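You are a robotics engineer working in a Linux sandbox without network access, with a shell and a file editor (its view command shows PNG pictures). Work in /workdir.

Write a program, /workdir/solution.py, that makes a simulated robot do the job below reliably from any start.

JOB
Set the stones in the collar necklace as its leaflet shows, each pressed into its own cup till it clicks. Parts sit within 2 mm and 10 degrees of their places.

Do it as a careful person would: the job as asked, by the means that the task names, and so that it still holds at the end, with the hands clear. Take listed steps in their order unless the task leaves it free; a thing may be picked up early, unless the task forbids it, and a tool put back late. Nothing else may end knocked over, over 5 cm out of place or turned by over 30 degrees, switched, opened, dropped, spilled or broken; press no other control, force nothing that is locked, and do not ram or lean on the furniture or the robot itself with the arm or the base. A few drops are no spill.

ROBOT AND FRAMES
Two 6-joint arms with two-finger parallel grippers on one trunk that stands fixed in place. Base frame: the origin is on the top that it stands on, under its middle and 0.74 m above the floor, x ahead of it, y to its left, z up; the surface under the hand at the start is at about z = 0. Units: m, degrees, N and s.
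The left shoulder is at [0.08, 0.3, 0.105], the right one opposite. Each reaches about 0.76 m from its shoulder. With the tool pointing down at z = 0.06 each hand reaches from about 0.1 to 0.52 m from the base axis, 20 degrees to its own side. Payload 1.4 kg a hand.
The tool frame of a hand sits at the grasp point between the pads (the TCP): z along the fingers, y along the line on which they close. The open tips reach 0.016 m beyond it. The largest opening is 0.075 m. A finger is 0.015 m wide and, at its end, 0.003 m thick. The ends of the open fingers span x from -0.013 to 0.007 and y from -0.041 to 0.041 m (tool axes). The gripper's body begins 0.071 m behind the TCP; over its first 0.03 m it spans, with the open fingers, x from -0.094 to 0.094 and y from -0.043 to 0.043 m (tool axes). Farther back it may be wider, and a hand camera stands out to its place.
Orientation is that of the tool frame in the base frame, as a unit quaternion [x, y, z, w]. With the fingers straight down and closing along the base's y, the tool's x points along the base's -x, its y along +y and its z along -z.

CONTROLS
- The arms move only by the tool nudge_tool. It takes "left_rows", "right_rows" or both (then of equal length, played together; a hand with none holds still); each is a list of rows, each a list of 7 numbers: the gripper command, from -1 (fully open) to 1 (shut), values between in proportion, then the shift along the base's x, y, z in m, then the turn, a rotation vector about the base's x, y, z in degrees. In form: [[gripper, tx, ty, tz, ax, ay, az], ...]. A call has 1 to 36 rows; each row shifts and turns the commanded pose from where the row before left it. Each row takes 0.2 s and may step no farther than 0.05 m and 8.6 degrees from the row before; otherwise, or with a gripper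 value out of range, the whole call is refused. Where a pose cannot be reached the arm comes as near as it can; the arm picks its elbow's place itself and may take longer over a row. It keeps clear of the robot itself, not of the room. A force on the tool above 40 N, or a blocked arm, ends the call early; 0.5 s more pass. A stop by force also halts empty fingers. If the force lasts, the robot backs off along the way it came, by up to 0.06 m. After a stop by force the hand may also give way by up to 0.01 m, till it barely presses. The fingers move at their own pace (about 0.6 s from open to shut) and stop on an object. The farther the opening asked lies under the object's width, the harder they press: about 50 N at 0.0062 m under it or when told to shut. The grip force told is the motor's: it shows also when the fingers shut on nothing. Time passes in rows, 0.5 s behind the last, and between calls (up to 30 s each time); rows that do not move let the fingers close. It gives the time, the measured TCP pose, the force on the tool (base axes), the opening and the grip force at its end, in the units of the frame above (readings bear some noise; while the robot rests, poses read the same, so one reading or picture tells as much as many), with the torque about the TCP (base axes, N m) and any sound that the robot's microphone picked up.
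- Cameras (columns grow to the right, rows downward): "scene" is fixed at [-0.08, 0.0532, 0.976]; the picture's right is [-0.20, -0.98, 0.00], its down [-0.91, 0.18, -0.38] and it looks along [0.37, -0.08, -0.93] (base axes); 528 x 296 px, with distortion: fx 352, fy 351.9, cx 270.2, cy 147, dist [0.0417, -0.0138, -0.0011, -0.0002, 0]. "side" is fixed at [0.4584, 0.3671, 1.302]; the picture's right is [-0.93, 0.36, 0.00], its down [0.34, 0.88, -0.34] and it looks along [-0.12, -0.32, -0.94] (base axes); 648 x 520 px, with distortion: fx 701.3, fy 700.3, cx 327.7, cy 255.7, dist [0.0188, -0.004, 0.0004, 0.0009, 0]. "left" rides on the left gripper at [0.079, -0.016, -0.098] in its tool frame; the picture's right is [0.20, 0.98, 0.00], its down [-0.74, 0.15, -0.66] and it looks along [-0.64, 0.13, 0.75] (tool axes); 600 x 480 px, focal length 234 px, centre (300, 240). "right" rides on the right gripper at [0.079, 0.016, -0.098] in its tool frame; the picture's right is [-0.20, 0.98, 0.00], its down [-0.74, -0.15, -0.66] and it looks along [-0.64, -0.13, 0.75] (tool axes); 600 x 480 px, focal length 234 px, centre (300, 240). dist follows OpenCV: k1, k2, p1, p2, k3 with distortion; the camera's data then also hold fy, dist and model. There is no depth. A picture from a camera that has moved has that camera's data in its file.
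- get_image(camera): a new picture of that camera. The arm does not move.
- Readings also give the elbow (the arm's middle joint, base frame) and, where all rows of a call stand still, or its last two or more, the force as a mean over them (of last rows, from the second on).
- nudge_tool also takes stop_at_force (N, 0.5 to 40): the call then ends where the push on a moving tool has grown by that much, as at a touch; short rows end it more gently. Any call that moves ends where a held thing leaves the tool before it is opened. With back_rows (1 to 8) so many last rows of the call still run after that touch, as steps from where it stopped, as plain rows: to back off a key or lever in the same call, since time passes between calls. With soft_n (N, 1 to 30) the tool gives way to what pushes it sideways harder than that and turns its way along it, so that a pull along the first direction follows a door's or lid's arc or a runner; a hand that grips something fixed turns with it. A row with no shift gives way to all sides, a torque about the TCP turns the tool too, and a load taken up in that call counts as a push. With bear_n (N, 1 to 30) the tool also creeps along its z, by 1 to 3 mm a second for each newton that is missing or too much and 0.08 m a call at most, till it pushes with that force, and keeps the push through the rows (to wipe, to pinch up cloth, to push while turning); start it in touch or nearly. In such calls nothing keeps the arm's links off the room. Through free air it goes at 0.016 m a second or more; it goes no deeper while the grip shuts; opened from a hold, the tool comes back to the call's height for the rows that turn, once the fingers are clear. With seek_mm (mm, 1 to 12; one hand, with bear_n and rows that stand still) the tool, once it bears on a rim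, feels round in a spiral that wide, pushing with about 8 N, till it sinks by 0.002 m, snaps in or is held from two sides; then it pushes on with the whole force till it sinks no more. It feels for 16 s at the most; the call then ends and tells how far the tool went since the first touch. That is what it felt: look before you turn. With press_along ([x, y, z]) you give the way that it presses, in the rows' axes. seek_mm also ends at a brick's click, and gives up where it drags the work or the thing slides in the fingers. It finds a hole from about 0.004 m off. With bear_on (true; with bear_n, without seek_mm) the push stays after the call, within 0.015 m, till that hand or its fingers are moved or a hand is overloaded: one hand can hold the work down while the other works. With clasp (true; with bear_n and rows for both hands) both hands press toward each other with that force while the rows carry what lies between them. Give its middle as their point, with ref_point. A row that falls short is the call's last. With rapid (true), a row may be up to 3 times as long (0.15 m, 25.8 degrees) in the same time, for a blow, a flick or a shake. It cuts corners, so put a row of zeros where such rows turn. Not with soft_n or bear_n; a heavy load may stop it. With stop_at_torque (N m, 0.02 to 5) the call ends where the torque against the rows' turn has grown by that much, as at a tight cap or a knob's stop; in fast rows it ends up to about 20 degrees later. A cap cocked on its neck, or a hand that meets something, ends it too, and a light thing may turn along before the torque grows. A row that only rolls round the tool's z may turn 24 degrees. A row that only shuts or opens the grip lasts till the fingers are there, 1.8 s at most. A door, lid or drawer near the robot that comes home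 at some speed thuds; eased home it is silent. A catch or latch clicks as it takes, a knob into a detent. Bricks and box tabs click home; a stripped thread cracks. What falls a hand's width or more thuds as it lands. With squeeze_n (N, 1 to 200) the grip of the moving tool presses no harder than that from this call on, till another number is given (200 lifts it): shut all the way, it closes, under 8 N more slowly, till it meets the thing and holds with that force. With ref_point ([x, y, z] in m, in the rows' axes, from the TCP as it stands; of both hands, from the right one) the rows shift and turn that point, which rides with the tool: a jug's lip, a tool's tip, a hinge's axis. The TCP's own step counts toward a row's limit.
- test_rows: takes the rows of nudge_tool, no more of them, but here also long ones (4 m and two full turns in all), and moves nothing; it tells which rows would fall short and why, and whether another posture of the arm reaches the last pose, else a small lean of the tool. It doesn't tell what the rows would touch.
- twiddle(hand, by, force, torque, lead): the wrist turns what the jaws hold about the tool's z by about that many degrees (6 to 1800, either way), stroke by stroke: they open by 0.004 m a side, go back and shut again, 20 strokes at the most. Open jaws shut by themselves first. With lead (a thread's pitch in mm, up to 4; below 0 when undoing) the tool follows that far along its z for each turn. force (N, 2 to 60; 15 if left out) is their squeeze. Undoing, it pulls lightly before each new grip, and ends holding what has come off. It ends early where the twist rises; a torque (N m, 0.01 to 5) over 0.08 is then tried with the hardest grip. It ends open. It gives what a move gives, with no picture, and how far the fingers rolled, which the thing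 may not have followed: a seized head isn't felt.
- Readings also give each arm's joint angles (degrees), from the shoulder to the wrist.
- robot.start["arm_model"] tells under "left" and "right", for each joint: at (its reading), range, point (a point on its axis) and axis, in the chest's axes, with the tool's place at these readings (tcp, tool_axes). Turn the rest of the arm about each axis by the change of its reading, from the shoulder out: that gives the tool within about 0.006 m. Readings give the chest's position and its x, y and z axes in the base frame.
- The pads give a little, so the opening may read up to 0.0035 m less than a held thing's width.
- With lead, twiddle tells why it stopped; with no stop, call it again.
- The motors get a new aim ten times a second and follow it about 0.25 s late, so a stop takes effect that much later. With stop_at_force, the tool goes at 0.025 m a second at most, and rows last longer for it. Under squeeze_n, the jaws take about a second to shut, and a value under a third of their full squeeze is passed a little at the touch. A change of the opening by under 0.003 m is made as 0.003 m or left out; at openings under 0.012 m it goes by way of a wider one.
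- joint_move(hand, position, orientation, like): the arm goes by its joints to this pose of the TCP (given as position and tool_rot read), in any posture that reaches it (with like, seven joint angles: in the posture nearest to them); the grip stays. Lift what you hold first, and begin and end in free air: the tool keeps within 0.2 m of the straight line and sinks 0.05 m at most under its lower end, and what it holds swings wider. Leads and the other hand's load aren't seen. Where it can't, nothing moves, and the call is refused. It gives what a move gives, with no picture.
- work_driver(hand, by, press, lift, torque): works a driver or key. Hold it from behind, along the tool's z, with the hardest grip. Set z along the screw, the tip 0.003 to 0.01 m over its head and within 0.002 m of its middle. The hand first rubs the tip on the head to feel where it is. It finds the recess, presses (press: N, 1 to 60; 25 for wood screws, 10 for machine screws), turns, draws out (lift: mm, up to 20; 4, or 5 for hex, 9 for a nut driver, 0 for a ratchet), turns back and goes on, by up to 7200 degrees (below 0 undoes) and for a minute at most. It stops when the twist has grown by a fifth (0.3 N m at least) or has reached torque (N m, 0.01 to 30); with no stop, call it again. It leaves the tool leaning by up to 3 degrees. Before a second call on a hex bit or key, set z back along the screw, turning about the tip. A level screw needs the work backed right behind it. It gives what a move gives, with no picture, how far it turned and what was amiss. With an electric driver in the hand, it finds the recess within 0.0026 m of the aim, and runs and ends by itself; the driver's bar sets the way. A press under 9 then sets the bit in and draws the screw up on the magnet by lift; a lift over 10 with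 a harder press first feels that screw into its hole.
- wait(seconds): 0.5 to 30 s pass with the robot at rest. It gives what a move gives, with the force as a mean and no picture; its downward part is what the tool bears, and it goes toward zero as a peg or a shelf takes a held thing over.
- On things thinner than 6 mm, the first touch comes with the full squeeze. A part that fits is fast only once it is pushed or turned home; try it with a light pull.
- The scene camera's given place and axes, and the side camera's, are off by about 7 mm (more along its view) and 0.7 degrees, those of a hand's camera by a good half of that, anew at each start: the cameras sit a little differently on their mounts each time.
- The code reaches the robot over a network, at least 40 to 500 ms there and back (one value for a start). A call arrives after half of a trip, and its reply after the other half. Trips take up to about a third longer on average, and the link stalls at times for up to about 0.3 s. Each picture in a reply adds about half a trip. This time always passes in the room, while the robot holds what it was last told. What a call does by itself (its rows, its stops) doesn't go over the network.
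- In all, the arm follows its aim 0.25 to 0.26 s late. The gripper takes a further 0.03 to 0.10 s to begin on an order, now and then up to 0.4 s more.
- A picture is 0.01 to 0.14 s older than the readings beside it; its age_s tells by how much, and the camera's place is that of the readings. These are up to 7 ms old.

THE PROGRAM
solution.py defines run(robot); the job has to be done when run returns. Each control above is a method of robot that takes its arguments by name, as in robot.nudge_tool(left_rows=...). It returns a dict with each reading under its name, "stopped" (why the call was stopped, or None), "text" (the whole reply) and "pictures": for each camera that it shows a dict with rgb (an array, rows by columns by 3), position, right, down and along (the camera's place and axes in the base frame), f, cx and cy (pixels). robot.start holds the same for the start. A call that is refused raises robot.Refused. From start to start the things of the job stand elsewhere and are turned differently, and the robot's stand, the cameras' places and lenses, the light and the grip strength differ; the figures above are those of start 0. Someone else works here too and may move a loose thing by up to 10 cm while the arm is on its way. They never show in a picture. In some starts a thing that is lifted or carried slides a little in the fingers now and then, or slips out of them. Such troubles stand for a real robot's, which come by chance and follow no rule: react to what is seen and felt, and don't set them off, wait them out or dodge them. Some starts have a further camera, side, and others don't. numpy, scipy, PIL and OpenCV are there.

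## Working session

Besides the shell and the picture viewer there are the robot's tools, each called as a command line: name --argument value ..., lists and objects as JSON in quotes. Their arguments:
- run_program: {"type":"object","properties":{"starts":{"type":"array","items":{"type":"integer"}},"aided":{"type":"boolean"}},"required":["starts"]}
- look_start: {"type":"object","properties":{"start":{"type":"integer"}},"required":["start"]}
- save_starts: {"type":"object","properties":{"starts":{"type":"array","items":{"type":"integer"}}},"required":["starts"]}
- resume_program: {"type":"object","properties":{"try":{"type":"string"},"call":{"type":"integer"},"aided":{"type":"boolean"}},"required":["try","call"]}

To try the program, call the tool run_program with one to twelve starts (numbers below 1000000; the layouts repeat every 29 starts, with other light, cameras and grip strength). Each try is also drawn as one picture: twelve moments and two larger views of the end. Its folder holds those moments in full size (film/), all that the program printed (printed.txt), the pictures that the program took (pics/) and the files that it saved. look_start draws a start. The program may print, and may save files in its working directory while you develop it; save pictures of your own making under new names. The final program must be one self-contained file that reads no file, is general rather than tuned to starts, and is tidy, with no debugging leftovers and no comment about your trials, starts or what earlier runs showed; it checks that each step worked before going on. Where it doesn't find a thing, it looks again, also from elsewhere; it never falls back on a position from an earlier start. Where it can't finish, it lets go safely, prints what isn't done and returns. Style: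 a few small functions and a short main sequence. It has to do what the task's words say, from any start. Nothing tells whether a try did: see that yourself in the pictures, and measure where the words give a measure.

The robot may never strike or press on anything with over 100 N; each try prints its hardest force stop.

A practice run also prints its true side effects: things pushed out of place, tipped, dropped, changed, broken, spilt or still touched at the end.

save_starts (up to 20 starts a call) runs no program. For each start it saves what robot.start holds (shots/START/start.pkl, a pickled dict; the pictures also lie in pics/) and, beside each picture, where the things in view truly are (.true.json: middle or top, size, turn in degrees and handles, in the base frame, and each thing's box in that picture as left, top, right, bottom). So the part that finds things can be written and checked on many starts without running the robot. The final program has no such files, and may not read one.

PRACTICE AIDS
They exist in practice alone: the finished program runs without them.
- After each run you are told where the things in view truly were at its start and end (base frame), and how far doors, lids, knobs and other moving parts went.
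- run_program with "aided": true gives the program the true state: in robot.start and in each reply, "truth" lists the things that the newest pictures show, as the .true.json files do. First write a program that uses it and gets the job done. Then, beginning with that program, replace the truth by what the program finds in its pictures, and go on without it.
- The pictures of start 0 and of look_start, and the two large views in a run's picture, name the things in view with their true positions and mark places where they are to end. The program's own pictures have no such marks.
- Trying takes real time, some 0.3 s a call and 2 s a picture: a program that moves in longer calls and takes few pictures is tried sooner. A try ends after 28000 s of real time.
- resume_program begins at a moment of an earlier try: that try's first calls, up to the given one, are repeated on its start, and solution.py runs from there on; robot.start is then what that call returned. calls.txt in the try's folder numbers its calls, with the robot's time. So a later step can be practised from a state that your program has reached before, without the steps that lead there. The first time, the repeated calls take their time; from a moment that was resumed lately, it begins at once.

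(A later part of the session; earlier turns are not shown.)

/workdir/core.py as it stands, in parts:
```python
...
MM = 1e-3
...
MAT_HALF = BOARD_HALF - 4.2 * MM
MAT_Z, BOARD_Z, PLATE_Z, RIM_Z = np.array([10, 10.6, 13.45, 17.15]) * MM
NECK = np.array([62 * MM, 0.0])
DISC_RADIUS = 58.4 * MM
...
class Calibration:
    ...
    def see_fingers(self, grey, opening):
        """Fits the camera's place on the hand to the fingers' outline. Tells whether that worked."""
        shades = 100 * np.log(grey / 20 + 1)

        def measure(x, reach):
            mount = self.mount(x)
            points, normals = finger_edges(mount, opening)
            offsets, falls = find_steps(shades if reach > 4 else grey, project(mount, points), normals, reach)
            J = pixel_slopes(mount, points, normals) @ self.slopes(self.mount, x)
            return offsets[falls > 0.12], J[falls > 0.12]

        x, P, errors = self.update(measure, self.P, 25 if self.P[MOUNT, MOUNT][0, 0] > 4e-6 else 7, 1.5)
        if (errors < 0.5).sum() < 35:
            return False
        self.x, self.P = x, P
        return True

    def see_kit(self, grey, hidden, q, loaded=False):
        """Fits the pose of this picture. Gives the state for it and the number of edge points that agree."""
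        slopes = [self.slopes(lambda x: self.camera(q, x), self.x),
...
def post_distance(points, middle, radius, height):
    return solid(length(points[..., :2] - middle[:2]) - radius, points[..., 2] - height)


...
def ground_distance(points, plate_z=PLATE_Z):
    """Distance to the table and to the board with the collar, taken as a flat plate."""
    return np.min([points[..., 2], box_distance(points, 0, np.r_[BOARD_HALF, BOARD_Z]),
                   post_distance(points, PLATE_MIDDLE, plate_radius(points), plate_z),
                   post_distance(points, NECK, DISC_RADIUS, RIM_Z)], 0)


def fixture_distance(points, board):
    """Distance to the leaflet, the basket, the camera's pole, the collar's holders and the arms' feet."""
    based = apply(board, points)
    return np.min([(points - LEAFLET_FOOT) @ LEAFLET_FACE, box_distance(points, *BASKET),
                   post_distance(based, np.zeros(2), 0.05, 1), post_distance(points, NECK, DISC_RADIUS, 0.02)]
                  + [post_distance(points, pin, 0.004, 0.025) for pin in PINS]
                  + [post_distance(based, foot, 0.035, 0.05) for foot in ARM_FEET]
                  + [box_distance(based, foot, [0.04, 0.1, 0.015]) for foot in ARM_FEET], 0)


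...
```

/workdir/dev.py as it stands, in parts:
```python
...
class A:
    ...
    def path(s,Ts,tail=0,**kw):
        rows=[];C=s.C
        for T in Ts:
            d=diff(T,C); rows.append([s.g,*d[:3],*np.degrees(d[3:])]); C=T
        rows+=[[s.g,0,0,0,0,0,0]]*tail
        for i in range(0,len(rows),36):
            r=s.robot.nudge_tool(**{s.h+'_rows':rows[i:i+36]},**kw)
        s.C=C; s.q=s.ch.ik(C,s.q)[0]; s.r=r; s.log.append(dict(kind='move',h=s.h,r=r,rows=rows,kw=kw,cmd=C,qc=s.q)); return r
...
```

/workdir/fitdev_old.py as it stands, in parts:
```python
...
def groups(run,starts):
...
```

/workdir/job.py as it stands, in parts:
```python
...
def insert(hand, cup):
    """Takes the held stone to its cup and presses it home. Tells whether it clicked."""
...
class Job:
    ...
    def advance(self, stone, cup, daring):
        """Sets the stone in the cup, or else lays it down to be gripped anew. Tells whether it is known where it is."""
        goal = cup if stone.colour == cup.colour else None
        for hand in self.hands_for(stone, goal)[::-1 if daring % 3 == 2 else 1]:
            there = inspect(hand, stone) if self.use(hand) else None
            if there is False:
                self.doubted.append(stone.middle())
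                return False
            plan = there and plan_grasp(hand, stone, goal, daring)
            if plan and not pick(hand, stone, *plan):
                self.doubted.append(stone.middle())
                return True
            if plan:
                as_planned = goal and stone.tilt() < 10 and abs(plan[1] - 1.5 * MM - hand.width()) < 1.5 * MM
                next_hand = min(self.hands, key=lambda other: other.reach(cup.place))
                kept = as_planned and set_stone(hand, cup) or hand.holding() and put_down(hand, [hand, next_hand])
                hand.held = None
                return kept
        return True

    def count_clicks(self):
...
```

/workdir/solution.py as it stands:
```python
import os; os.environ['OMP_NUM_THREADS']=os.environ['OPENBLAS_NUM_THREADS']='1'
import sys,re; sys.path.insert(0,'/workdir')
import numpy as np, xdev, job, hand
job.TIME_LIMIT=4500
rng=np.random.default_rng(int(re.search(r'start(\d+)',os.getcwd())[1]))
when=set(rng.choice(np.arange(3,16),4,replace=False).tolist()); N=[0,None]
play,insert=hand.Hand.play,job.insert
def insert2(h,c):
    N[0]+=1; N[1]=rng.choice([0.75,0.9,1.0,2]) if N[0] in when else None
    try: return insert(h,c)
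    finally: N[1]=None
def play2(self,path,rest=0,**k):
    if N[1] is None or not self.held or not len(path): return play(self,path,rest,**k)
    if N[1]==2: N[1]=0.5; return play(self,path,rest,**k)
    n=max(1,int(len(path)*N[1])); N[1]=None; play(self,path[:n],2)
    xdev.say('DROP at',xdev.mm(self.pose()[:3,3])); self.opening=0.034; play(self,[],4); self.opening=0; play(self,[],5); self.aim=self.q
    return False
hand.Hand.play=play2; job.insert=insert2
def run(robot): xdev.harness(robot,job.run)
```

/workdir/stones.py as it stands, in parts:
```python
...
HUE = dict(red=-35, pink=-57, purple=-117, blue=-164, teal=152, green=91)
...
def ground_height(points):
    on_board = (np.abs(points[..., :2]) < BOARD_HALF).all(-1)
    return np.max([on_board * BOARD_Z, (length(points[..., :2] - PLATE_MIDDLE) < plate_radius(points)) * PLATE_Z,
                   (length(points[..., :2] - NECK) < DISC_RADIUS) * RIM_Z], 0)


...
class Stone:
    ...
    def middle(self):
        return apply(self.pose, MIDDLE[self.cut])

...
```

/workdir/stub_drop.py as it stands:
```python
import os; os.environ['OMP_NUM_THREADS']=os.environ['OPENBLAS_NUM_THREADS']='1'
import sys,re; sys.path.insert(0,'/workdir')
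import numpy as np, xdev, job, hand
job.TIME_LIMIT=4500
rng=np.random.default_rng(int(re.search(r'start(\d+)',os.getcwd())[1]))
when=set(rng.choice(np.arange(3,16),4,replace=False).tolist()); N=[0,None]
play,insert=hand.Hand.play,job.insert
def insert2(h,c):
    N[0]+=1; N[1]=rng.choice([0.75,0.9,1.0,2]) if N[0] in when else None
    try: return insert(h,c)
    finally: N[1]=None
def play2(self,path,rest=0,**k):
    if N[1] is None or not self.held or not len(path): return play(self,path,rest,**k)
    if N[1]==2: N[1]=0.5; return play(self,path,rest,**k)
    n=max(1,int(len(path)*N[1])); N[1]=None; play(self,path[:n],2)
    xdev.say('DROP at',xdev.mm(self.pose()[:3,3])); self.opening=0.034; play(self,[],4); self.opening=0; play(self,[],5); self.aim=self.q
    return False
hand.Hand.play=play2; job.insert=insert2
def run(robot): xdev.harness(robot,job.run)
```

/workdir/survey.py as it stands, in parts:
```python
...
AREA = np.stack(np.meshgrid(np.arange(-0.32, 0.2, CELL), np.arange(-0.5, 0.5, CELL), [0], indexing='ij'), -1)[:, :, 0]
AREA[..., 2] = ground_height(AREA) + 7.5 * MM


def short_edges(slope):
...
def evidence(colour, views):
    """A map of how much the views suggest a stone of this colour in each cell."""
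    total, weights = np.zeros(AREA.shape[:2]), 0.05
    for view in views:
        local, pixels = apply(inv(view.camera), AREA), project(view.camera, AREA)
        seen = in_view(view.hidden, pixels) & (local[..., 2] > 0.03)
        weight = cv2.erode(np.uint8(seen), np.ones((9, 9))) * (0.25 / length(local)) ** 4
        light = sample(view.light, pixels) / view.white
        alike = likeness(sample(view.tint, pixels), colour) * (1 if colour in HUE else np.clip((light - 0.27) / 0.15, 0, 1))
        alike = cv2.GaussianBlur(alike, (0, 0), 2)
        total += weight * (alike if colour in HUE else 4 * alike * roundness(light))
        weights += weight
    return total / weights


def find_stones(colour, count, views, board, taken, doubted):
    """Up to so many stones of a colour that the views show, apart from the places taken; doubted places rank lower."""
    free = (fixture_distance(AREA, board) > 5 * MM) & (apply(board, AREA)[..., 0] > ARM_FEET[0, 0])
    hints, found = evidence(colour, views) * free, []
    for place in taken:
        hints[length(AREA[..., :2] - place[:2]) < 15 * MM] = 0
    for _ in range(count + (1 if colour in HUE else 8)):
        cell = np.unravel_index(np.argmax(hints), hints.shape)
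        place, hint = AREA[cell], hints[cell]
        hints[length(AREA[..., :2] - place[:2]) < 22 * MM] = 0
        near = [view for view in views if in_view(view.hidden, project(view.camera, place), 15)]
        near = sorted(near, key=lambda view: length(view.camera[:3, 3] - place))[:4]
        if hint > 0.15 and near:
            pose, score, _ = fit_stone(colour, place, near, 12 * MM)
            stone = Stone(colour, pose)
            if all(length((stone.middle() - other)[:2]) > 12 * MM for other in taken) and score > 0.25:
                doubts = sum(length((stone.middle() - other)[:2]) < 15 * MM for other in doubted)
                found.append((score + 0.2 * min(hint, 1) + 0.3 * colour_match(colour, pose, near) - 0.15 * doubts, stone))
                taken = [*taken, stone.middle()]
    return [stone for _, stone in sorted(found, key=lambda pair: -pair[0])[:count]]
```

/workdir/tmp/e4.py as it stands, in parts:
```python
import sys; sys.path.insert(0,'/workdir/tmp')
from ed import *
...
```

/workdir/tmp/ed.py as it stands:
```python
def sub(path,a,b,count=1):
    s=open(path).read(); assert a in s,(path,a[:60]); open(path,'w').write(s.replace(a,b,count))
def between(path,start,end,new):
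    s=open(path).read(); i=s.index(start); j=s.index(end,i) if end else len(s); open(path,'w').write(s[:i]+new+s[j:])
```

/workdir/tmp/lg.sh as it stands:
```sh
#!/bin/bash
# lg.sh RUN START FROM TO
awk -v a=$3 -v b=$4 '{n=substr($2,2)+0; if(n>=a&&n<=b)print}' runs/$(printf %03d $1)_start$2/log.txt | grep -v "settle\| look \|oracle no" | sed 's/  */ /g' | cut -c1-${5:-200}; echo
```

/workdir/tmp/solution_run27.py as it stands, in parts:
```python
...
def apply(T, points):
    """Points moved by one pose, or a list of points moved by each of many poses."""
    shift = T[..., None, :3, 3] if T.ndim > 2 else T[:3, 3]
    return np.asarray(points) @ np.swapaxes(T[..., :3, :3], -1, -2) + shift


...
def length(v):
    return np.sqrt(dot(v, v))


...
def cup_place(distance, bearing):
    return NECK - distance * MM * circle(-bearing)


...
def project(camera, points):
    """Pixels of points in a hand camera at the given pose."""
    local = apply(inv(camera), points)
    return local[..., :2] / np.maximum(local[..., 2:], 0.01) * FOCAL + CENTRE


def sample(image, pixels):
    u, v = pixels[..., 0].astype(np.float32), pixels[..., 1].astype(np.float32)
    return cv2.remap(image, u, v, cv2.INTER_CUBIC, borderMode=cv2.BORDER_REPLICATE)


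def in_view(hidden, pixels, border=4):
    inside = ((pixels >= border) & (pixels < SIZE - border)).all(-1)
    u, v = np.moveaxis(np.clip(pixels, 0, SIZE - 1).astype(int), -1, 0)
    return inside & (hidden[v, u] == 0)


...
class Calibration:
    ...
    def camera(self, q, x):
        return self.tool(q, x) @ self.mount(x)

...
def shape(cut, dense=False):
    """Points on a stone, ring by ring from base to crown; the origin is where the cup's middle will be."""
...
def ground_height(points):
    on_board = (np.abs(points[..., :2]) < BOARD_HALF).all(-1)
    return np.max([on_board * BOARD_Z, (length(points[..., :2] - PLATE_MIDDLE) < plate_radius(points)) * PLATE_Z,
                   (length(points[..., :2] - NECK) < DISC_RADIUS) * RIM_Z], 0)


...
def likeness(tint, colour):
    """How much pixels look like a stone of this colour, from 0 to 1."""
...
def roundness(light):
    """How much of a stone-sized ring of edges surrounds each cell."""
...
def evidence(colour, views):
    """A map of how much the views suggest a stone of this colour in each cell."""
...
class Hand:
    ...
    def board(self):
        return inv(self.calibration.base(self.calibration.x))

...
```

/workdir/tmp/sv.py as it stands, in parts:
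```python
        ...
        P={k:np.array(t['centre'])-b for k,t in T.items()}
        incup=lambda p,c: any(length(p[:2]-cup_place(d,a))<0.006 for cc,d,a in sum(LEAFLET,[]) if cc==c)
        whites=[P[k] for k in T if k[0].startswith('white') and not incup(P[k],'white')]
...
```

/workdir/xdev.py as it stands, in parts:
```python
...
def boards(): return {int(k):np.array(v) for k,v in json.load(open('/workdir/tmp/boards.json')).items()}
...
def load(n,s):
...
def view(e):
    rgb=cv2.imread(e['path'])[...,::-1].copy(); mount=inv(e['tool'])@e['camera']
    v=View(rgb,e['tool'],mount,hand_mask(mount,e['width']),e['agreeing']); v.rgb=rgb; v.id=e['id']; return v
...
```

```bash
cd /workdir && cat > tmp/e5.py <<'E'
import sys; sys.path.insert(0,'/workdir/tmp')
from ed import *
sub('core.py','MAT_Z, BOARD_Z, PLATE_Z, RIM_Z = np.array([10, 10.6, 13.45, 17.15]) * MM','MAT_Z, BOARD_Z, PLATE_Z, RIM_Z, DISC_Z = np.array([10, 10.6, 13.45, 17.15, 20.1]) * MM')
sub('core.py','post_distance(points, NECK, DISC_RADIUS, RIM_Z)], 0)','post_distance(points, NECK, DISC_RADIUS, DISC_Z)], 0)')
sub('core.py','post_distance(based, np.zeros(2), 0.05, 1), post_distance(points, NECK, DISC_RADIUS, 0.02)]','post_distance(based, np.zeros(2), 0.05, 1)]')
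sub('stones.py','< DISC_RADIUS) * RIM_Z], 0)','< DISC_RADIUS) * DISC_Z], 0)')
sub('survey.py','(fixture_distance(AREA, board) > 5 * MM)','(fixture_distance(AREA, board) > 6 * MM)')
sub('job.py','''        return False
    stone.pose = pose
    return True


def still''','''        return False
    stone.pose = pose
    return fixture_distance(stone.middle(), hand.board()) > 4 * MM


def still''')
sub('job.py','''            if there is False:
''','''            if there is not None and not there:
''')
sub('job.py','''                hand.held = None
                return kept
        return True''','''                hand.held = None
                return kept
        self.doubted.append(stone.middle())
        return True''')
E
python tmp/e5.py; python tmp/sv.py 28 89,90,91,92,95 2
```

```text
89 3 2/2 *M(0.30,-0.26) h2.12 s0.65 | *M(0.39,-0.15) h1.37 s0.72 | T(0.54,0.04) h0.27 s0.30 | T(0.54,0.10) h0.25 s0.36 | T(0.54,-0.16) h0.24 s0.29 | T(0.53,-0.07) h0.23 s0.27 | T(0.54,-0.01) h0.22 s0.36 | T(0.54,-0.10) h0.21 s0.33
89 102 2/2 *M(0.30,-0.26) h2.29 s0.65 | *M(0.39,-0.15) h1.58 s0.70 | T(0.08,0.40) h0.42 s0.32 | M(0.41,0.23) h0.19 s0.25 | M(0.24,-0.27) h0.16 s0.27
90 3 2/2 *M(0.23,-0.14) h2.01 s0.73 | *M(0.30,-0.18) h1.91 s0.79 | T(0.46,0.25) h0.21 s0.37 m0.2 | T(0.49,0.02) h0.21 s0.31 | T(0.46,0.24) h0.20 s0.31 | T(0.49,0.01) h0.19 s0.28 | T(0.10,0.29) h0.17 s0.32
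90 90 2/2 *M(0.30,-0.18) h2.02 s0.78 | *M(0.23,-0.14) h1.95 s0.75 | M(0.43,0.28) h0.29 s0.25 | T(0.09,0.38) h0.27 s0.26 | M(0.19,0.28) h0.20 s0.26 | T(0.09,0.21) h0.19 s0.29
90 148 2/2 *M(0.30,-0.18) h1.94 s0.77 | *M(0.29,0.14) h1.55 s0.67 | T(0.37,-0.39) h0.29 s0.25 | T(0.09,0.31) h0.19 s0.31
90 186 2/2 *M(0.30,-0.18) h1.71 s0.77 | *M(0.34,0.14) h1.12 s0.63 | M(0.44,-0.22) h0.26 s0.32 m0.8
91 3 2/2 *M(0.35,-0.28) h1.87 s0.81 | *T(0.26,-0.38) h1.21 s0.37 m0.8 | T(0.27,-0.36) h0.32 s0.33 m0.4 | T(0.29,-0.34) h0.26 s0.30 | T(0.35,-0.46) h0.20 s0.25 | T(0.23,-0.46) h0.19 s0.26 | T(0.49,0.05) h0.15 s0.26
91 109 2/2 *T(0.27,-0.38) h1.02 s0.38 m0.9 | *M(0.35,-0.03) h0.91 s0.66 m0.7 | T(0.33,-0.49) h0.38 s0.25 | M(0.43,0.18) h0.18 s0.31
91 141 2/2 *M(0.31,0.05) h1.43 s0.65 | *M(0.35,-0.03) h0.89 s0.65 m0.6 | T(0.27,-0.34) h0.26 s0.34 m0.8
91 188 1/1 *M(0.35,-0.03) h0.92 s0.68 m0.7 | T(0.38,-0.49) h0.22 s0.25
91 217 1/1 *M(0.35,-0.03) h0.85 s0.65 m0.7 | M(0.29,-0.32) h0.35 s0.34 | T(0.24,-0.46) h0.18 s0.25 | T(0.28,-0.46) h0.17 s0.29
92 3 2/2 *M(0.41,-0.19) h1.72 s0.79 | *T(0.19,-0.07) h0.57 s0.44 | T(0.54,0.12) h0.30 s0.34 | T(0.54,-0.04) h0.28 s0.36 | T(0.54,0.04) h0.28 s0.30 | M(0.29,0.23) h0.23 s0.36 | T(0.54,-0.02) h0.23 s0.39 | T(0.54,0.06) h0.21 s0.29 | M(0.28,-0.27) h0.21 s0.25
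92 54 2/2 *M(0.33,-0.16) h2.03 s0.79 | *T(0.19,-0.07) h0.41 s0.45 | T(0.09,0.29) h0.23 s0.37 | M(0.48,-0.26) h0.23 s0.26 | M(0.42,0.23) h0.21 s0.25 | T(0.54,-0.02) h0.21 s0.34 m0.8 | T(0.53,-0.10) h0.20 s0.31 | T(0.53,-0.07) h0.19 s0.27
92 138 2/2 *M(0.36,0.10) h1.21 s0.65 | M(0.24,0.23) h0.44 s0.40 | *T(0.19,-0.07) h0.34 s0.42 | M(0.24,-0.26) h0.18 s0.30 m0.9
92 185 1/1 *M(0.35,-0.07) h0.55 s0.66 m0.9 | T(0.27,-0.41) h0.30 s0.27 | M(0.24,-0.26) h0.21 s0.24 | T(0.27,0.30) h0.20 s0.33 m0.9 | T(0.53,-0.10) h0.18 s0.32
92 252 2/2 *M(0.40,-0.09) h0.68 s0.75 m0.8 | *M(0.39,0.05) h0.64 s0.67 m0.8 | M(0.24,0.23) h0.32 s0.35 | M(0.24,-0.26) h0.32 s0.35 | T(0.54,0.10) h0.31 s0.33 | T(0.54,-0.04) h0.28 s0.39 | T(0.54,0.05) h0.25 s0.28 | T(0.27,0.27) h0.21 s0.46 m0.2 | T(0.51,-0.24) h0.21 s0.24
92 323 2/2 *M(0.40,-0.09) h0.83 s0.73 m0.8 | *M(0.39,0.05) h0.73 s0.66 m0.8 | T(0.51,0.03) h0.33 s0.39 | T(0.53,-0.16) h0.32 s0.34 | T(0.51,0.04) h0.26 s0.25 | M(0.24,-0.27) h0.26 s0.30 | T(0.51,-0.09) h0.25 s0.31 | T(0.54,-0.02) h0.21 s0.42
95 3 2/2 *M(0.37,-0.25) h2.09 s0.80 | *M(0.40,-0.14) h1.44 s0.79 | T(0.53,-0.17) h0.40 s0.32 m0.9 | T(0.51,0.04) h0.30 s0.32 | M(0.24,-0.27) h0.29 s0.32 | T(0.51,0.02) h0.24 s0.33 | T(0.53,-0.03) h0.22 s0.36
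95 64 2/2 *M(0.37,-0.25) h1.93 s0.81 | *M(0.40,-0.14) h1.57 s0.79 | T(0.53,0.10) h0.31 s0.35 | T(0.51,0.00) h0.30 s0.34 | T(0.51,0.04) h0.25 s0.34 | T(0.09,-0.31) h0.22 s0.39 | T(0.53,0.08) h0.20 s0.40 | T(0.51,-0.02) h0.20 s0.33 m0.9 | M(0.24,0.23) h0.19 s0.26 m0.9
95 142 2/2 *M(0.37,-0.25) h2.08 s0.80 | *M(0.40,0.02) h0.77 s0.64 m0.8 | T(0.51,0.01) h0.37 s0.35 | T(0.53,-0.17) h0.31 s0.38 | T(0.53,0.10) h0.24 s0.34 | T(0.51,-0.03) h0.24 s0.38 | T(0.51,-0.10) h0.23 s0.33
95 196 2/2 *M(0.37,-0.25) h2.03 s0.80 | *M(0.40,0.02) h0.84 s0.66 m0.8 | T(0.09,-0.32) h0.38 s0.38 | T(0.22,-0.24) h0.25 s0.30 m0.8 | M(0.48,-0.26) h0.25 s0.26 | M(0.24,-0.27) h0.22 s0.38 m0.9 | T(0.54,0.09) h0.21 s0.37 | T(0.54,-0.03) h0.19 s0.33
95 225 2/2 *M(0.41,-0.00) h0.63 s0.67 m0.7 | *M(0.40,0.02) h0.53 s0.65 m0.8 | T(0.54,0.11) h0.32 s0.37 | M(0.42,0.23) h0.23 s0.24 m0.9 | T(0.54,0.07) h0.22 s0.32
95 264 2/2 *M(0.40,0.02) h0.84 s0.68 m0.8 | *M(0.41,-0.00) h0.70 s0.66 m0.7 | T(0.54,-0.04) h0.30 s0.39 m0.9 | T(0.54,0.01) h0.25 s0.28 | T(0.38,-0.44) h0.23 s0.25
```

```bash
cd /workdir && python - <<'E'
import sys; sys.path.insert(0,'/workdir/tmp')
from ed import *
sub('survey.py','''            if all(length((stone.middle() - other)[:2]) > 12 * MM for other in taken) and score > 0.25:
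''','''            apart = all(length((stone.middle() - other)[:2]) > 12 * MM for other in taken)
            if score > 0.25 and apart and fixture_distance(stone.middle(), board) > 4 * MM:
''')
sub('tmp/sv.py',"incup=lambda p,c: any(","incup=lambda p,c: p[2]<0.0215 and any(")
E
python tmp/sv.py 28 89 3 | tail -4; bash tmp/lg.sh 28 89 422 680 210 | grep -v "calibrate\|survey" | head -40
```

```text
89 102 2/2 *M(0.30,-0.26) h2.29 s0.65 | *M(0.39,-0.15) h1.58 s0.70 | T(0.08,0.40) h0.42 s0.32 | M(0.41,0.23) h0.19 s0.25 | M(0.24,-0.27) h0.16 s0.27
89 154 0/1 T(0.24,-0.41) h0.35 s0.25 | M(0.48,0.23) h0.22 s0.37 m0.9
89 183 0/1 M(0.34,0.23) h0.21 s0.25 | M(0.31,0.23) h0.19 s0.26 | M(0.24,-0.27) h0.16 s0.32 m0.9
89 211 0/1 M(0.43,0.23) h0.19 s0.26 | M(0.32,-0.27) h0.16 s0.26
 869 #422 set_stone: True SET
 869 #422 advance: True
 869 #422 advance ======== white [ 34. -72.8] 0 from white [ -60.1 -240.3 18.1]
 886 #431 fit_stone: [(148, 32), (149, 45), (150, 158)] score 0.62 lead 0.23 match 1.00 white [ -61.7 -240.7 18.2] tilt 0 yaw 11 | true[ 1. -0. -0.] tilt 0 yaw 123
 886 #431 inspect: right True
 886 #432 plan_grasp: reach 0.24 slant 0 lean -0 w 15.9 tip [-0. -0. 7.4] q [ 21. -2. 128. 53. 91. -81.]
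 890 #434 still_there: True 151 87 white [ -61.5 -240.7 18.4] tilt 0 yaw 11 | true[ 0. -0. -0.] tilt 0 yaw 123
 902 #439 shut 0.0143
 905 #441 pick: True width 0.0143 held [ 0.2 0. 15.7]
 905 #441 insert cup [ 34. -72.8 13.4] collar [0.6 0.1]
 910 #443 DROP at [ 32.5 -76.3 63.6]
 914 #445 insert: False
 914 #445 set_stone: False NOT SET
 914 #445 advance: False
 1017 #506 advance ======== white [ 34. -72.8] 0 from white [121.6 248.2 19. ]
 1043 #516 fit_stone: [(178, 0), (179, 28), (180, 30)] score 0.10 lead 0.01 match 0.96 white [121. 248.8 17.5] tilt 138 yaw 20 | true[ -85. -177. 4.] tilt 0 yaw -138
 1051 #520 fit_stone: [(178, 0), (179, 28), (180, 30), (181, 23), (182, 42)] score 0.11 lead 0.00 match 0.95 white [122.9 247.7 16.4] tilt 93 yaw -34 | true[ -87. -176. 5.] tilt 0 yaw -138
 1051 #520 inspect: left False
 1051 #520 advance: False
 1145 #577 advance ======== white [ 34. -72.8] 0 from white [-124.1 -245.9 18.6]
 1169 #588 fit_stone: [(206, 29), (207, 57), (208, 90)] score 0.06 lead 0.00 match 0.86 white [-127.5 -249.2 16.6] tilt 91 yaw -92 | true[162. 173. 6.] tilt 40 yaw -33
 1181 #594 fit_stone: [(206, 29), (207, 57), (208, 90), (209, 28), (210, 33)] score -0.00 lead -0.00 match 0.87 white [-128.1 -247.9 17.8] tilt 0 yaw 96 | true[162. 172. 5.] tilt 40 yaw -33
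 1181 #594 inspect: right False
 1181 #594 advance: False
 1284 #656 advance ======== white [ 34. -72.8] 0 from white [ 32.9 -74.5 25. ]
 1308 #664 fit_stone: [(235, 86), (236, 227), (237, 222)] score 0.58 lead 0.06 match 0.89 white [ 34. -74.8 24.2] tilt 38 yaw 46 | true[-0. -1. -1.] tilt 40 yaw -33
 1308 #664 inspect: right True
 1308 #664 plan_grasp: reach 0.39 slant 2 lean -0 w 16.0 tip [2.5 0.8 6.9] q [ 36. 35. 78. 64. 89. -39.]
 1313 #666 still_there: True 238 268 white [ 34. -74.7 24.4] tilt 37 yaw 46 | true[ 0. -1. -1.] tilt 40 yaw -33
 1320 #669 shut 0.0143
 1323 #671 pick: True width 0.0143 held [ 1.4 0. 14. ]
 1323 #671 put_down 
 1323 #672 check_hold: True 240 292 held [ 1.5 -0.1 14.9] axis [-0.64, 0.0, -0.77] F [-0.6, 0.2, -1.5] base [ 31.6 -79.2 47.6] white [ 33.3 -74.9 53.4] tilt 38 yaw 46 | true[ 1. -1. -0.] tilt 41 yaw -33
 1335 #677 let_go: white [ -20.9 -159.2 18. ] tilt 0 slant 39
 1335 #677 advance: True
 1335 #677 advance ======== white [ 34. -72.8] 1 from white [ -20.9 -159.2 18. ]
```

```bash
cd /workdir && cat > tmp/wh.py <<'E'
import sys; sys.path.insert(0,'/workdir')
from xdev import *
np.set_printoptions(precision=2)
V,E=load(28,89); p=np.array([0.034,-0.0748,0.024]); ims=[]
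for lo in (154,183):
    g=[view(e) for i,e in V.items() if lo<=i<lo+24 and 'survey' in e['stack']]
    H=evidence('white',g); k=np.unravel_index(np.argmin(length((AREA-p)[...,:2])),H.shape); print('hint',H[k[0]-3:k[0]+4,k[1]-3:k[1]+4].max())
    row=[]
    for v in g:
        px=project(v.camera,p); d=length(v.camera[:3,3]-p)
        if in_view(v.hidden,px,10) and d<0.25:
            u,w=np.rint(px).astype(int); pix=project(v.camera,AREA); light=sample(v.light,pix)/v.white
            print(v.id,'d %.2f'%d,'tint',v.tint[w-2:w+3,u-2:u+3].mean((0,1)),'light %.2f'%light[k],'round %.2f'%roundness(light)[k[0]-2:k[0]+3,k[1]-2:k[1]+3].max())
            row.append(cv2.resize(cv2.getRectSubPix(v.rgb,(50,50),(float(u),float(w)))[...,::-1],None,fx=3,fy=3))
    ims.append(np.hstack((row+[0*row[0]]*8)[:8]))
cv2.imwrite('tmp/ov.png',np.vstack(ims))
E
python tmp/wh.py
```

```text
hint 0.13115785619699727
155 d 0.20 tint [0.01 0.01] light 0.74 round -0.05
157 d 0.25 tint [0.04 0.  ] light 0.47 round 0.10
166 d 0.22 tint [0.03 0.01] light 0.62 round 0.11
167 d 0.20 tint [0.02 0.01] light 0.58 round 0.17
169 d 0.18 tint [0.01 0.01] light 0.70 round 0.11
170 d 0.23 tint [-0.02  0.01] light 1.01 round 0.25
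171 d 0.19 tint [0.01 0.01] light 1.02 round 0.10
172 d 0.24 tint [0.03 0.01] light 0.68 round 0.04
173 d 0.25 tint [-0.    0.01] light 0.97 round 0.37
hint 0.07750256300119264
184 d 0.20 tint [0.01 0.01] light 0.75 round -0.04
186 d 0.25 tint [0.04 0.01] light 0.42 round 0.16
194 d 0.22 tint [0.03 0.01] light 0.61 round 0.11
195 d 0.21 tint [0.02 0.01] light 0.55 round 0.05
197 d 0.18 tint [0.01 0.01] light 0.71 round 0.12
198 d 0.23 tint [-0.02  0.  ] light 1.04 round 0.23
199 d 0.19 tint [0.   0.01] light 1.07 round 0.39
```

View /workdir/tmp/ov.png

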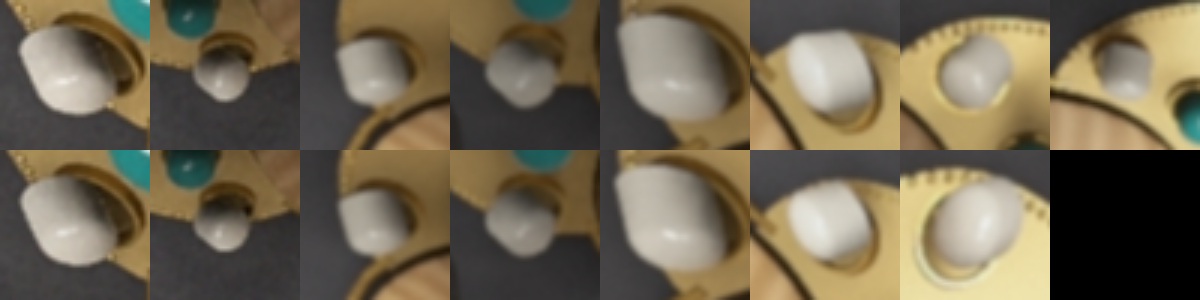

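```bash
cd /workdir && python - <<'E'
import sys; sys.path.insert(0,'/workdir/tmp')
from ed import *
sub('survey.py',"else 4 * alike * roundness(light))","else alike * np.maximum(4 * roundness(light), ON_COLLAR))")
sub('survey.py',"AREA[..., 2] = ground_height(AREA) + 7.5 * MM\n","AREA[..., 2] = ground_height(AREA) + 7.5 * MM\nON_COLLAR = np.where(ground_height(AREA) > BOARD_Z, 1, -1)      # there, whatever is white is a stone\n")
E
python tmp/sv.py 28 89,92,93 3 | cut -c1-230
```

```text
89 3 2/2 *M(0.30,-0.26) h2.12 s0.65 | *M(0.39,-0.15) h1.37 s0.72 | M(0.48,-0.04) h0.60 s0.25 m0.7 | M(0.48,0.01) h0.49 s0.33 m0.9 | M(0.26,-0.04) h0.47 s0.30 m0.0 | M(0.35,0.06) h0.45 s0.29 m0.0 | M(0.39,0.05) h0.44 s0.54 m0.0 | M
89 102 2/2 *M(0.30,-0.26) h2.29 s0.65 | *M(0.39,-0.15) h1.58 s0.70 | M(0.48,-0.04) h0.61 s0.28 m0.5 | M(0.47,-0.00) h0.47 s0.27 m0.2 | M(0.26,-0.03) h0.45 s0.30 m0.2 | M(0.26,0.01) h0.44 s0.28 m0.8 | T(0.08,0.40) h0.42 s0.32 | M(0
89 154 1/1 *M(0.39,-0.09) h0.91 s0.65 m0.9 | M(0.47,-0.04) h0.58 s0.26 m0.3 | M(0.26,-0.04) h0.49 s0.29 m0.0 | M(0.48,0.01) h0.47 s0.29 m0.7 | M(0.35,0.06) h0.45 s0.28 m0.0 | M(0.26,0.00) h0.43 s0.38 m0.0 | M(0.26,-0.02) h0.41 s0.
89 183 1/1 *M(0.39,-0.09) h0.98 s0.65 m0.9 | M(0.48,-0.04) h0.56 s0.27 m0.6 | M(0.26,-0.03) h0.51 s0.28 m0.2 | M(0.48,0.01) h0.43 s0.30 m0.9 | M(0.40,0.05) h0.42 s0.58 m0.8 | M(0.26,-0.01) h0.41 s0.32 m0.1 | M(0.35,0.07) h0.40 s0.
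89 211 1/1 *M(0.39,-0.09) h1.03 s0.65 m0.9 | M(0.47,-0.04) h0.56 s0.33 m0.0 | M(0.26,-0.04) h0.51 s0.29 m0.0 | M(0.48,-0.00) h0.50 s0.29 m0.8 | M(0.40,0.05) h0.43 s0.62 m0.9 | M(0.26,-0.01) h0.38 s0.34 m0.1 | M(0.35,0.06) h0.37 s0
92 3 2/2 *M(0.41,-0.19) h1.73 s0.79 | *T(0.19,-0.07) h0.61 s0.44 | M(0.48,-0.02) h0.60 s0.31 m0.8 | M(0.26,-0.04) h0.53 s0.30 m0.1 | M(0.48,0.01) h0.49 s0.31 m0.7 | M(0.25,0.02) h0.45 s0.25 m0.9 | M(0.48,-0.05) h0.44 s0.30 m0.8 | 
92 54 2/2 *M(0.33,-0.16) h2.03 s0.79 | M(0.47,-0.02) h0.61 s0.38 m0.0 | M(0.26,-0.04) h0.51 s0.29 m0.6 | M(0.48,0.01) h0.48 s0.29 m0.7 | M(0.26,-0.03) h0.47 s0.35 m0.2 | M(0.26,-0.02) h0.44 s0.34 m0.0 | *T(0.19,-0.07) h0.43 s0.45 
92 138 1/2 *M(0.36,0.10) h1.21 s0.65 | M(0.47,-0.01) h0.57 s0.31 m0.2 | M(0.26,-0.04) h0.53 s0.31 m0.1 | M(0.26,0.00) h0.52 s0.31 m0.0 | M(0.26,-0.03) h0.46 s0.34 m0.2 | M(0.48,0.01) h0.45 s0.31 m0.7 | M(0.24,0.23) h0.44 s0.40 | M
92 185 1/1 *M(0.35,-0.07) h1.04 s0.66 m0.9 | M(0.47,-0.02) h0.58 s0.39 m0.0 | M(0.46,-0.01) h0.50 s0.32 m0.2 | M(0.26,-0.04) h0.46 s0.31 m0.1 | M(0.26,0.00) h0.45 s0.26 m0.0 | M(0.26,-0.03) h0.45 s0.34 m0.2 | M(0.40,0.05) h0.40 s0
92 252 2/2 *M(0.40,-0.09) h1.11 s0.72 m0.8 | *M(0.39,0.05) h1.02 s0.67 m0.8 | M(0.48,-0.02) h0.60 s0.31 | M(0.48,-0.05) h0.55 s0.31 m0.9 | M(0.26,-0.04) h0.48 s0.31 m0.0 | M(0.48,0.01) h0.47 s0.29 m0.8 | M(0.26,-0.02) h0.45 s0.51 
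92 323 2/2 *M(0.40,-0.09) h1.08 s0.74 m0.8 | *M(0.39,0.05) h1.00 s0.66 m0.8 | M(0.48,-0.02) h0.65 s0.31 | M(0.48,-0.05) h0.54 s0.30 | M(0.34,0.07) h0.52 s0.30 m0.3 | M(0.48,-0.01) h0.49 s0.32 | M(0.26,-0.02) h0.45 s0.54 m0.0 | M(0
93 3 2/2 *M(0.42,-0.15) h1.52 s0.75 | *T(0.14,-0.17) h0.60 s0.46 | M(0.34,0.10) h0.58 s0.51 m0.0 | M(0.44,0.03) h0.53 s0.32 m0.9 | T(0.46,0.25) h0.51 s0.28 m0.9 | M(0.36,0.10) h0.42 s0.31 m0.4 | T(0.36,-0.39) h0.40 s0.24 | M(0.43,
```

```bash
cd /workdir && python - <<'E'
import sys; sys.path.insert(0,'/workdir/tmp')
from ed import *
sub('survey.py',"else alike * np.maximum(4 * roundness(light), ON_COLLAR))","else 4 * alike * roundness(light))")
sub('survey.py',"ON_COLLAR = np.where(ground_height(AREA) > BOARD_Z, 1, -1)      # there, whatever is white is a stone\n","")
E
cat > tmp/wh2.py <<'E'
"white hint: true vs best false, for variants"
import sys; sys.path.insert(0,'/workdir')
from xdev import *
np.set_printoptions(precision=2)
def ev(views):
    total,weights=np.zeros((3,)+AREA.shape[:2]),0.05
    for view in views:
        local, pixels = apply(inv(view.camera), AREA), project(view.camera, AREA)
        seen = in_view(view.hidden, pixels) & (local[..., 2] > 0.03)
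        weight = cv2.erode(np.uint8(seen), np.ones((9, 9))) * (0.25 / length(local)) ** 4
        light = sample(view.light, pixels) / view.white; n=likeness(sample(view.tint, pixels), 'white')
        alike=cv2.GaussianBlur(n*np.clip((light - 0.27) / 0.15, 0, 1),(0,0),2)
        for k,l in enumerate((light,light*n,light*(0.3+0.7*n))): total[k]+=weight*4*alike*roundness(l)
        weights+=weight
    return total/weights
for a in sys.argv[1:]:
  run,ss=a.split(':')
  for s in map(int,ss.split(',')):
    V,E=load(int(run),s); groups=[]; last=-9; b=boards()[s%29]; seen=set()
    for i,e in V.items():
        if 'survey' in e['stack'] and e['path']:
            if i-last>6 or (groups and groups[-1][-1]['side']=='right' and e['side']=='left'): groups.append([])
            groups[-1].append(e); last=i
    for g in groups:
        T={(t['name'],tuple(np.round(t['centre'],2))):t for e in g for t in e['truth'] if 'stone' in t['name']}
        P={k:np.array(t['centre'])-b for k,t in T.items()}
        W=[P[k] for k in T if k[0].startswith('white') and not (P[k][2]<0.0215 and any(length(P[k][:2]-cup_place(78,a))<0.006 for a in (69,-69)))]
        W=[w for w in W if not (0.015<w[2]<0.0195)]; key=tuple(sorted(tuple(np.round(w,2)) for w in W))
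        if not W or key in seen: continue
        seen.add(key); H=ev([view(e) for e in g])*((fixture_distance(AREA,g[-1]['board'])>6*MM)&(apply(g[-1]['board'],AREA)[...,0]>0.06))
        tr=np.array([H[:,length(AREA[...,:2]-w[:2])<0.008].max(1) for w in W])
        for p in P.values(): H[:,length(AREA[...,:2]-p[:2])<0.02]=0
        print(s,'z',[int(w[2]*1e3) for w in W],'true',tr.min(0),'false',H.max((1,2)),flush=True)
E
python tmp/wh2.py 28:89,91,92,93,95 26:86,76,75,77,78,79 23:60,63,69,70,71,72,73
```

```text
89 z [23] true [0.13 0.41 0.38] false [0.35 0.35 0.38]
91 z [8] true [1.21 1.17 1.18] false [0.32 0.31 0.32]
91 z [8, 27] true [0.91 0.88 0.99] false [0.48 0.44 0.4 ]
91 z [27] true [0.89 0.97 1.15] false [0.65 0.65 0.65]
92 z [8] true [0.57 0.57 0.57] false [0.3  0.38 0.35]
92 z [21] true [0.55 1.31 0.86] false [0.3  0.3  0.39]
92 z [21, 21] true [0.47 0.63 0.42] false [0.32 0.37 0.36]
92 z [21, 21] true [0.67 0.78 0.63] false [0.33 0.34 0.34]
93 z [8] true [0.49 0.49 0.49] false [0.4 0.4 0.4]
95 z [27] true [0.77 1.42 1.34] false [0.37 0.36 0.37]
95 z [27, 27] true [0.53 0.62 0.83] false [0.37 0.36 0.37]
86 z [8] true [1.1 1.1 1.1] false [0.45 0.45 0.45]
75 z [8] true [0.31 0.31 0.31] false [0.33 0.33 0.33]
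77 z [8] true [0.51 0.58 0.57] false [0.33 0.36 0.35]
78 z [8] true [0.74 0.75 0.75] false [0.54 0.55 0.55]
79 z [8] true [0.65 0.63 0.64] false [0.3  0.35 0.3 ]
63 z [8] true [0.36 0.36 0.36] false [0.28 0.34 0.36]
70 z [8] true [1.33 1.33 1.33] false [0.46 0.52 0.52]
73 z [8] true [0.28 0.25 0.26] false [0.34 0.34 0.35]
```

```bash
cd /workdir && python - <<'E'
import sys; sys.path.insert(0,'/workdir/tmp')
from ed import *
between('survey.py',"        light = sample(view.light","        weights += weight",'''        alike = likeness(sample(view.tint, pixels), colour)
        if colour in HUE:
            total += weight * cv2.GaussianBlur(alike, (0, 0), 2)
        else:      # the table is white too, and the mat may glare
            light = sample(view.light, pixels) / view.white
            bright = alike * np.clip((light - 0.27) / 0.15, 0, 1)
            total += weight * cv2.GaussianBlur(bright, (0, 0), 2) * 4 * roundness(light * alike)
''')
sub('survey.py','else 8))','else 14))')
sub('job.py','            if there is not None and not there:\n','            if there is False:\n')
sub('job.py','    return fixture_distance(stone.middle(), hand.board()) > 4 * MM','    return bool(fixture_distance(stone.middle(), hand.board()) > 4 * MM)')
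sub('stub_drop.py','[0.75,0.9,1.0,2]','[0.3,0.55,0.75,0.9,1.0,2]')
sub('stub_drop.py','np.arange(3,16)','np.arange(4,17)')
E
python tmp/sv.py 26 75,78 1 | cut -c1-250;python tmp/sv.py 23 63,73 1 | cut -c1-250; cp stub_drop.py solution.py
```

```text
75 3 2/2 *M(0.48,-0.24) h1.26 s0.73 | *T(0.21,-0.29) h0.31 s0.49 | M(0.48,-0.32) h0.28 s0.29 | T(0.54,-0.18) h0.27 s0.29 | T(0.54,-0.06) h0.26 s0.38 | T(0.54,0.01) h0.24 s0.29 | M(0.24,-0.23) h0.23 s0.24 | T(0.54,0.05) h0.21 s0.32 | M(0.40,0.19) h0.2
78 3 2/2 *M(0.32,-0.11) h2.07 s0.79 | *T(0.28,-0.21) h0.75 s0.37 | T(0.44,-0.19) h0.55 s0.29 m0.9 | T(0.22,0.34) h0.36 s0.32 | M(0.19,0.21) h0.22 s0.27 | M(0.41,0.30) h0.18 s0.33 | M(0.27,-0.17) h0.18 s0.25 | M(0.19,-0.17) h0.17 s0.35 m0.9 | T(0.49,0
63 3 2/2 *M(0.41,-0.19) h1.88 s0.70 | *T(0.20,-0.07) h0.36 s0.33 | M(0.28,0.23) h0.34 s0.27 | T(0.54,-0.01) h0.28 s0.34 | M(0.40,0.23) h0.26 s0.26 | M(0.24,-0.27) h0.24 s0.27 | M(0.28,0.23) h0.23 s0.28 | M(0.24,0.23) h0.22 s0.27 | M(0.35,0.23) h0.19 
73 3 2/2 *T(0.21,-0.06) h0.25 s0.42 | *M(0.49,-0.10) h0.23 s0.57 | M(0.30,-0.22) h0.22 s0.25 | T(0.41,-0.23) h0.21 s0.27 m0.7 | M(0.29,0.28) h0.19 s0.26 | M(0.24,-0.22) h0.17 s0.32 | M(0.48,0.28) h0.17 s0.31 | M(0.27,-0.22) h0.16 s0.25
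73 181 1/1 *T(0.21,-0.06) h0.59 s0.42 | T(0.54,-0.08) h0.26 s0.31 m0.9 | M(0.24,-0.22) h0.24 s0.29 | T(0.52,-0.04) h0.24 s0.25 | M(0.25,-0.22) h0.23 s0.28 | T(0.54,0.18) h0.22 s0.31 | M(0.32,0.27) h0.20 s0.25 | T(0.54,0.20) h0.20 s0.35
```

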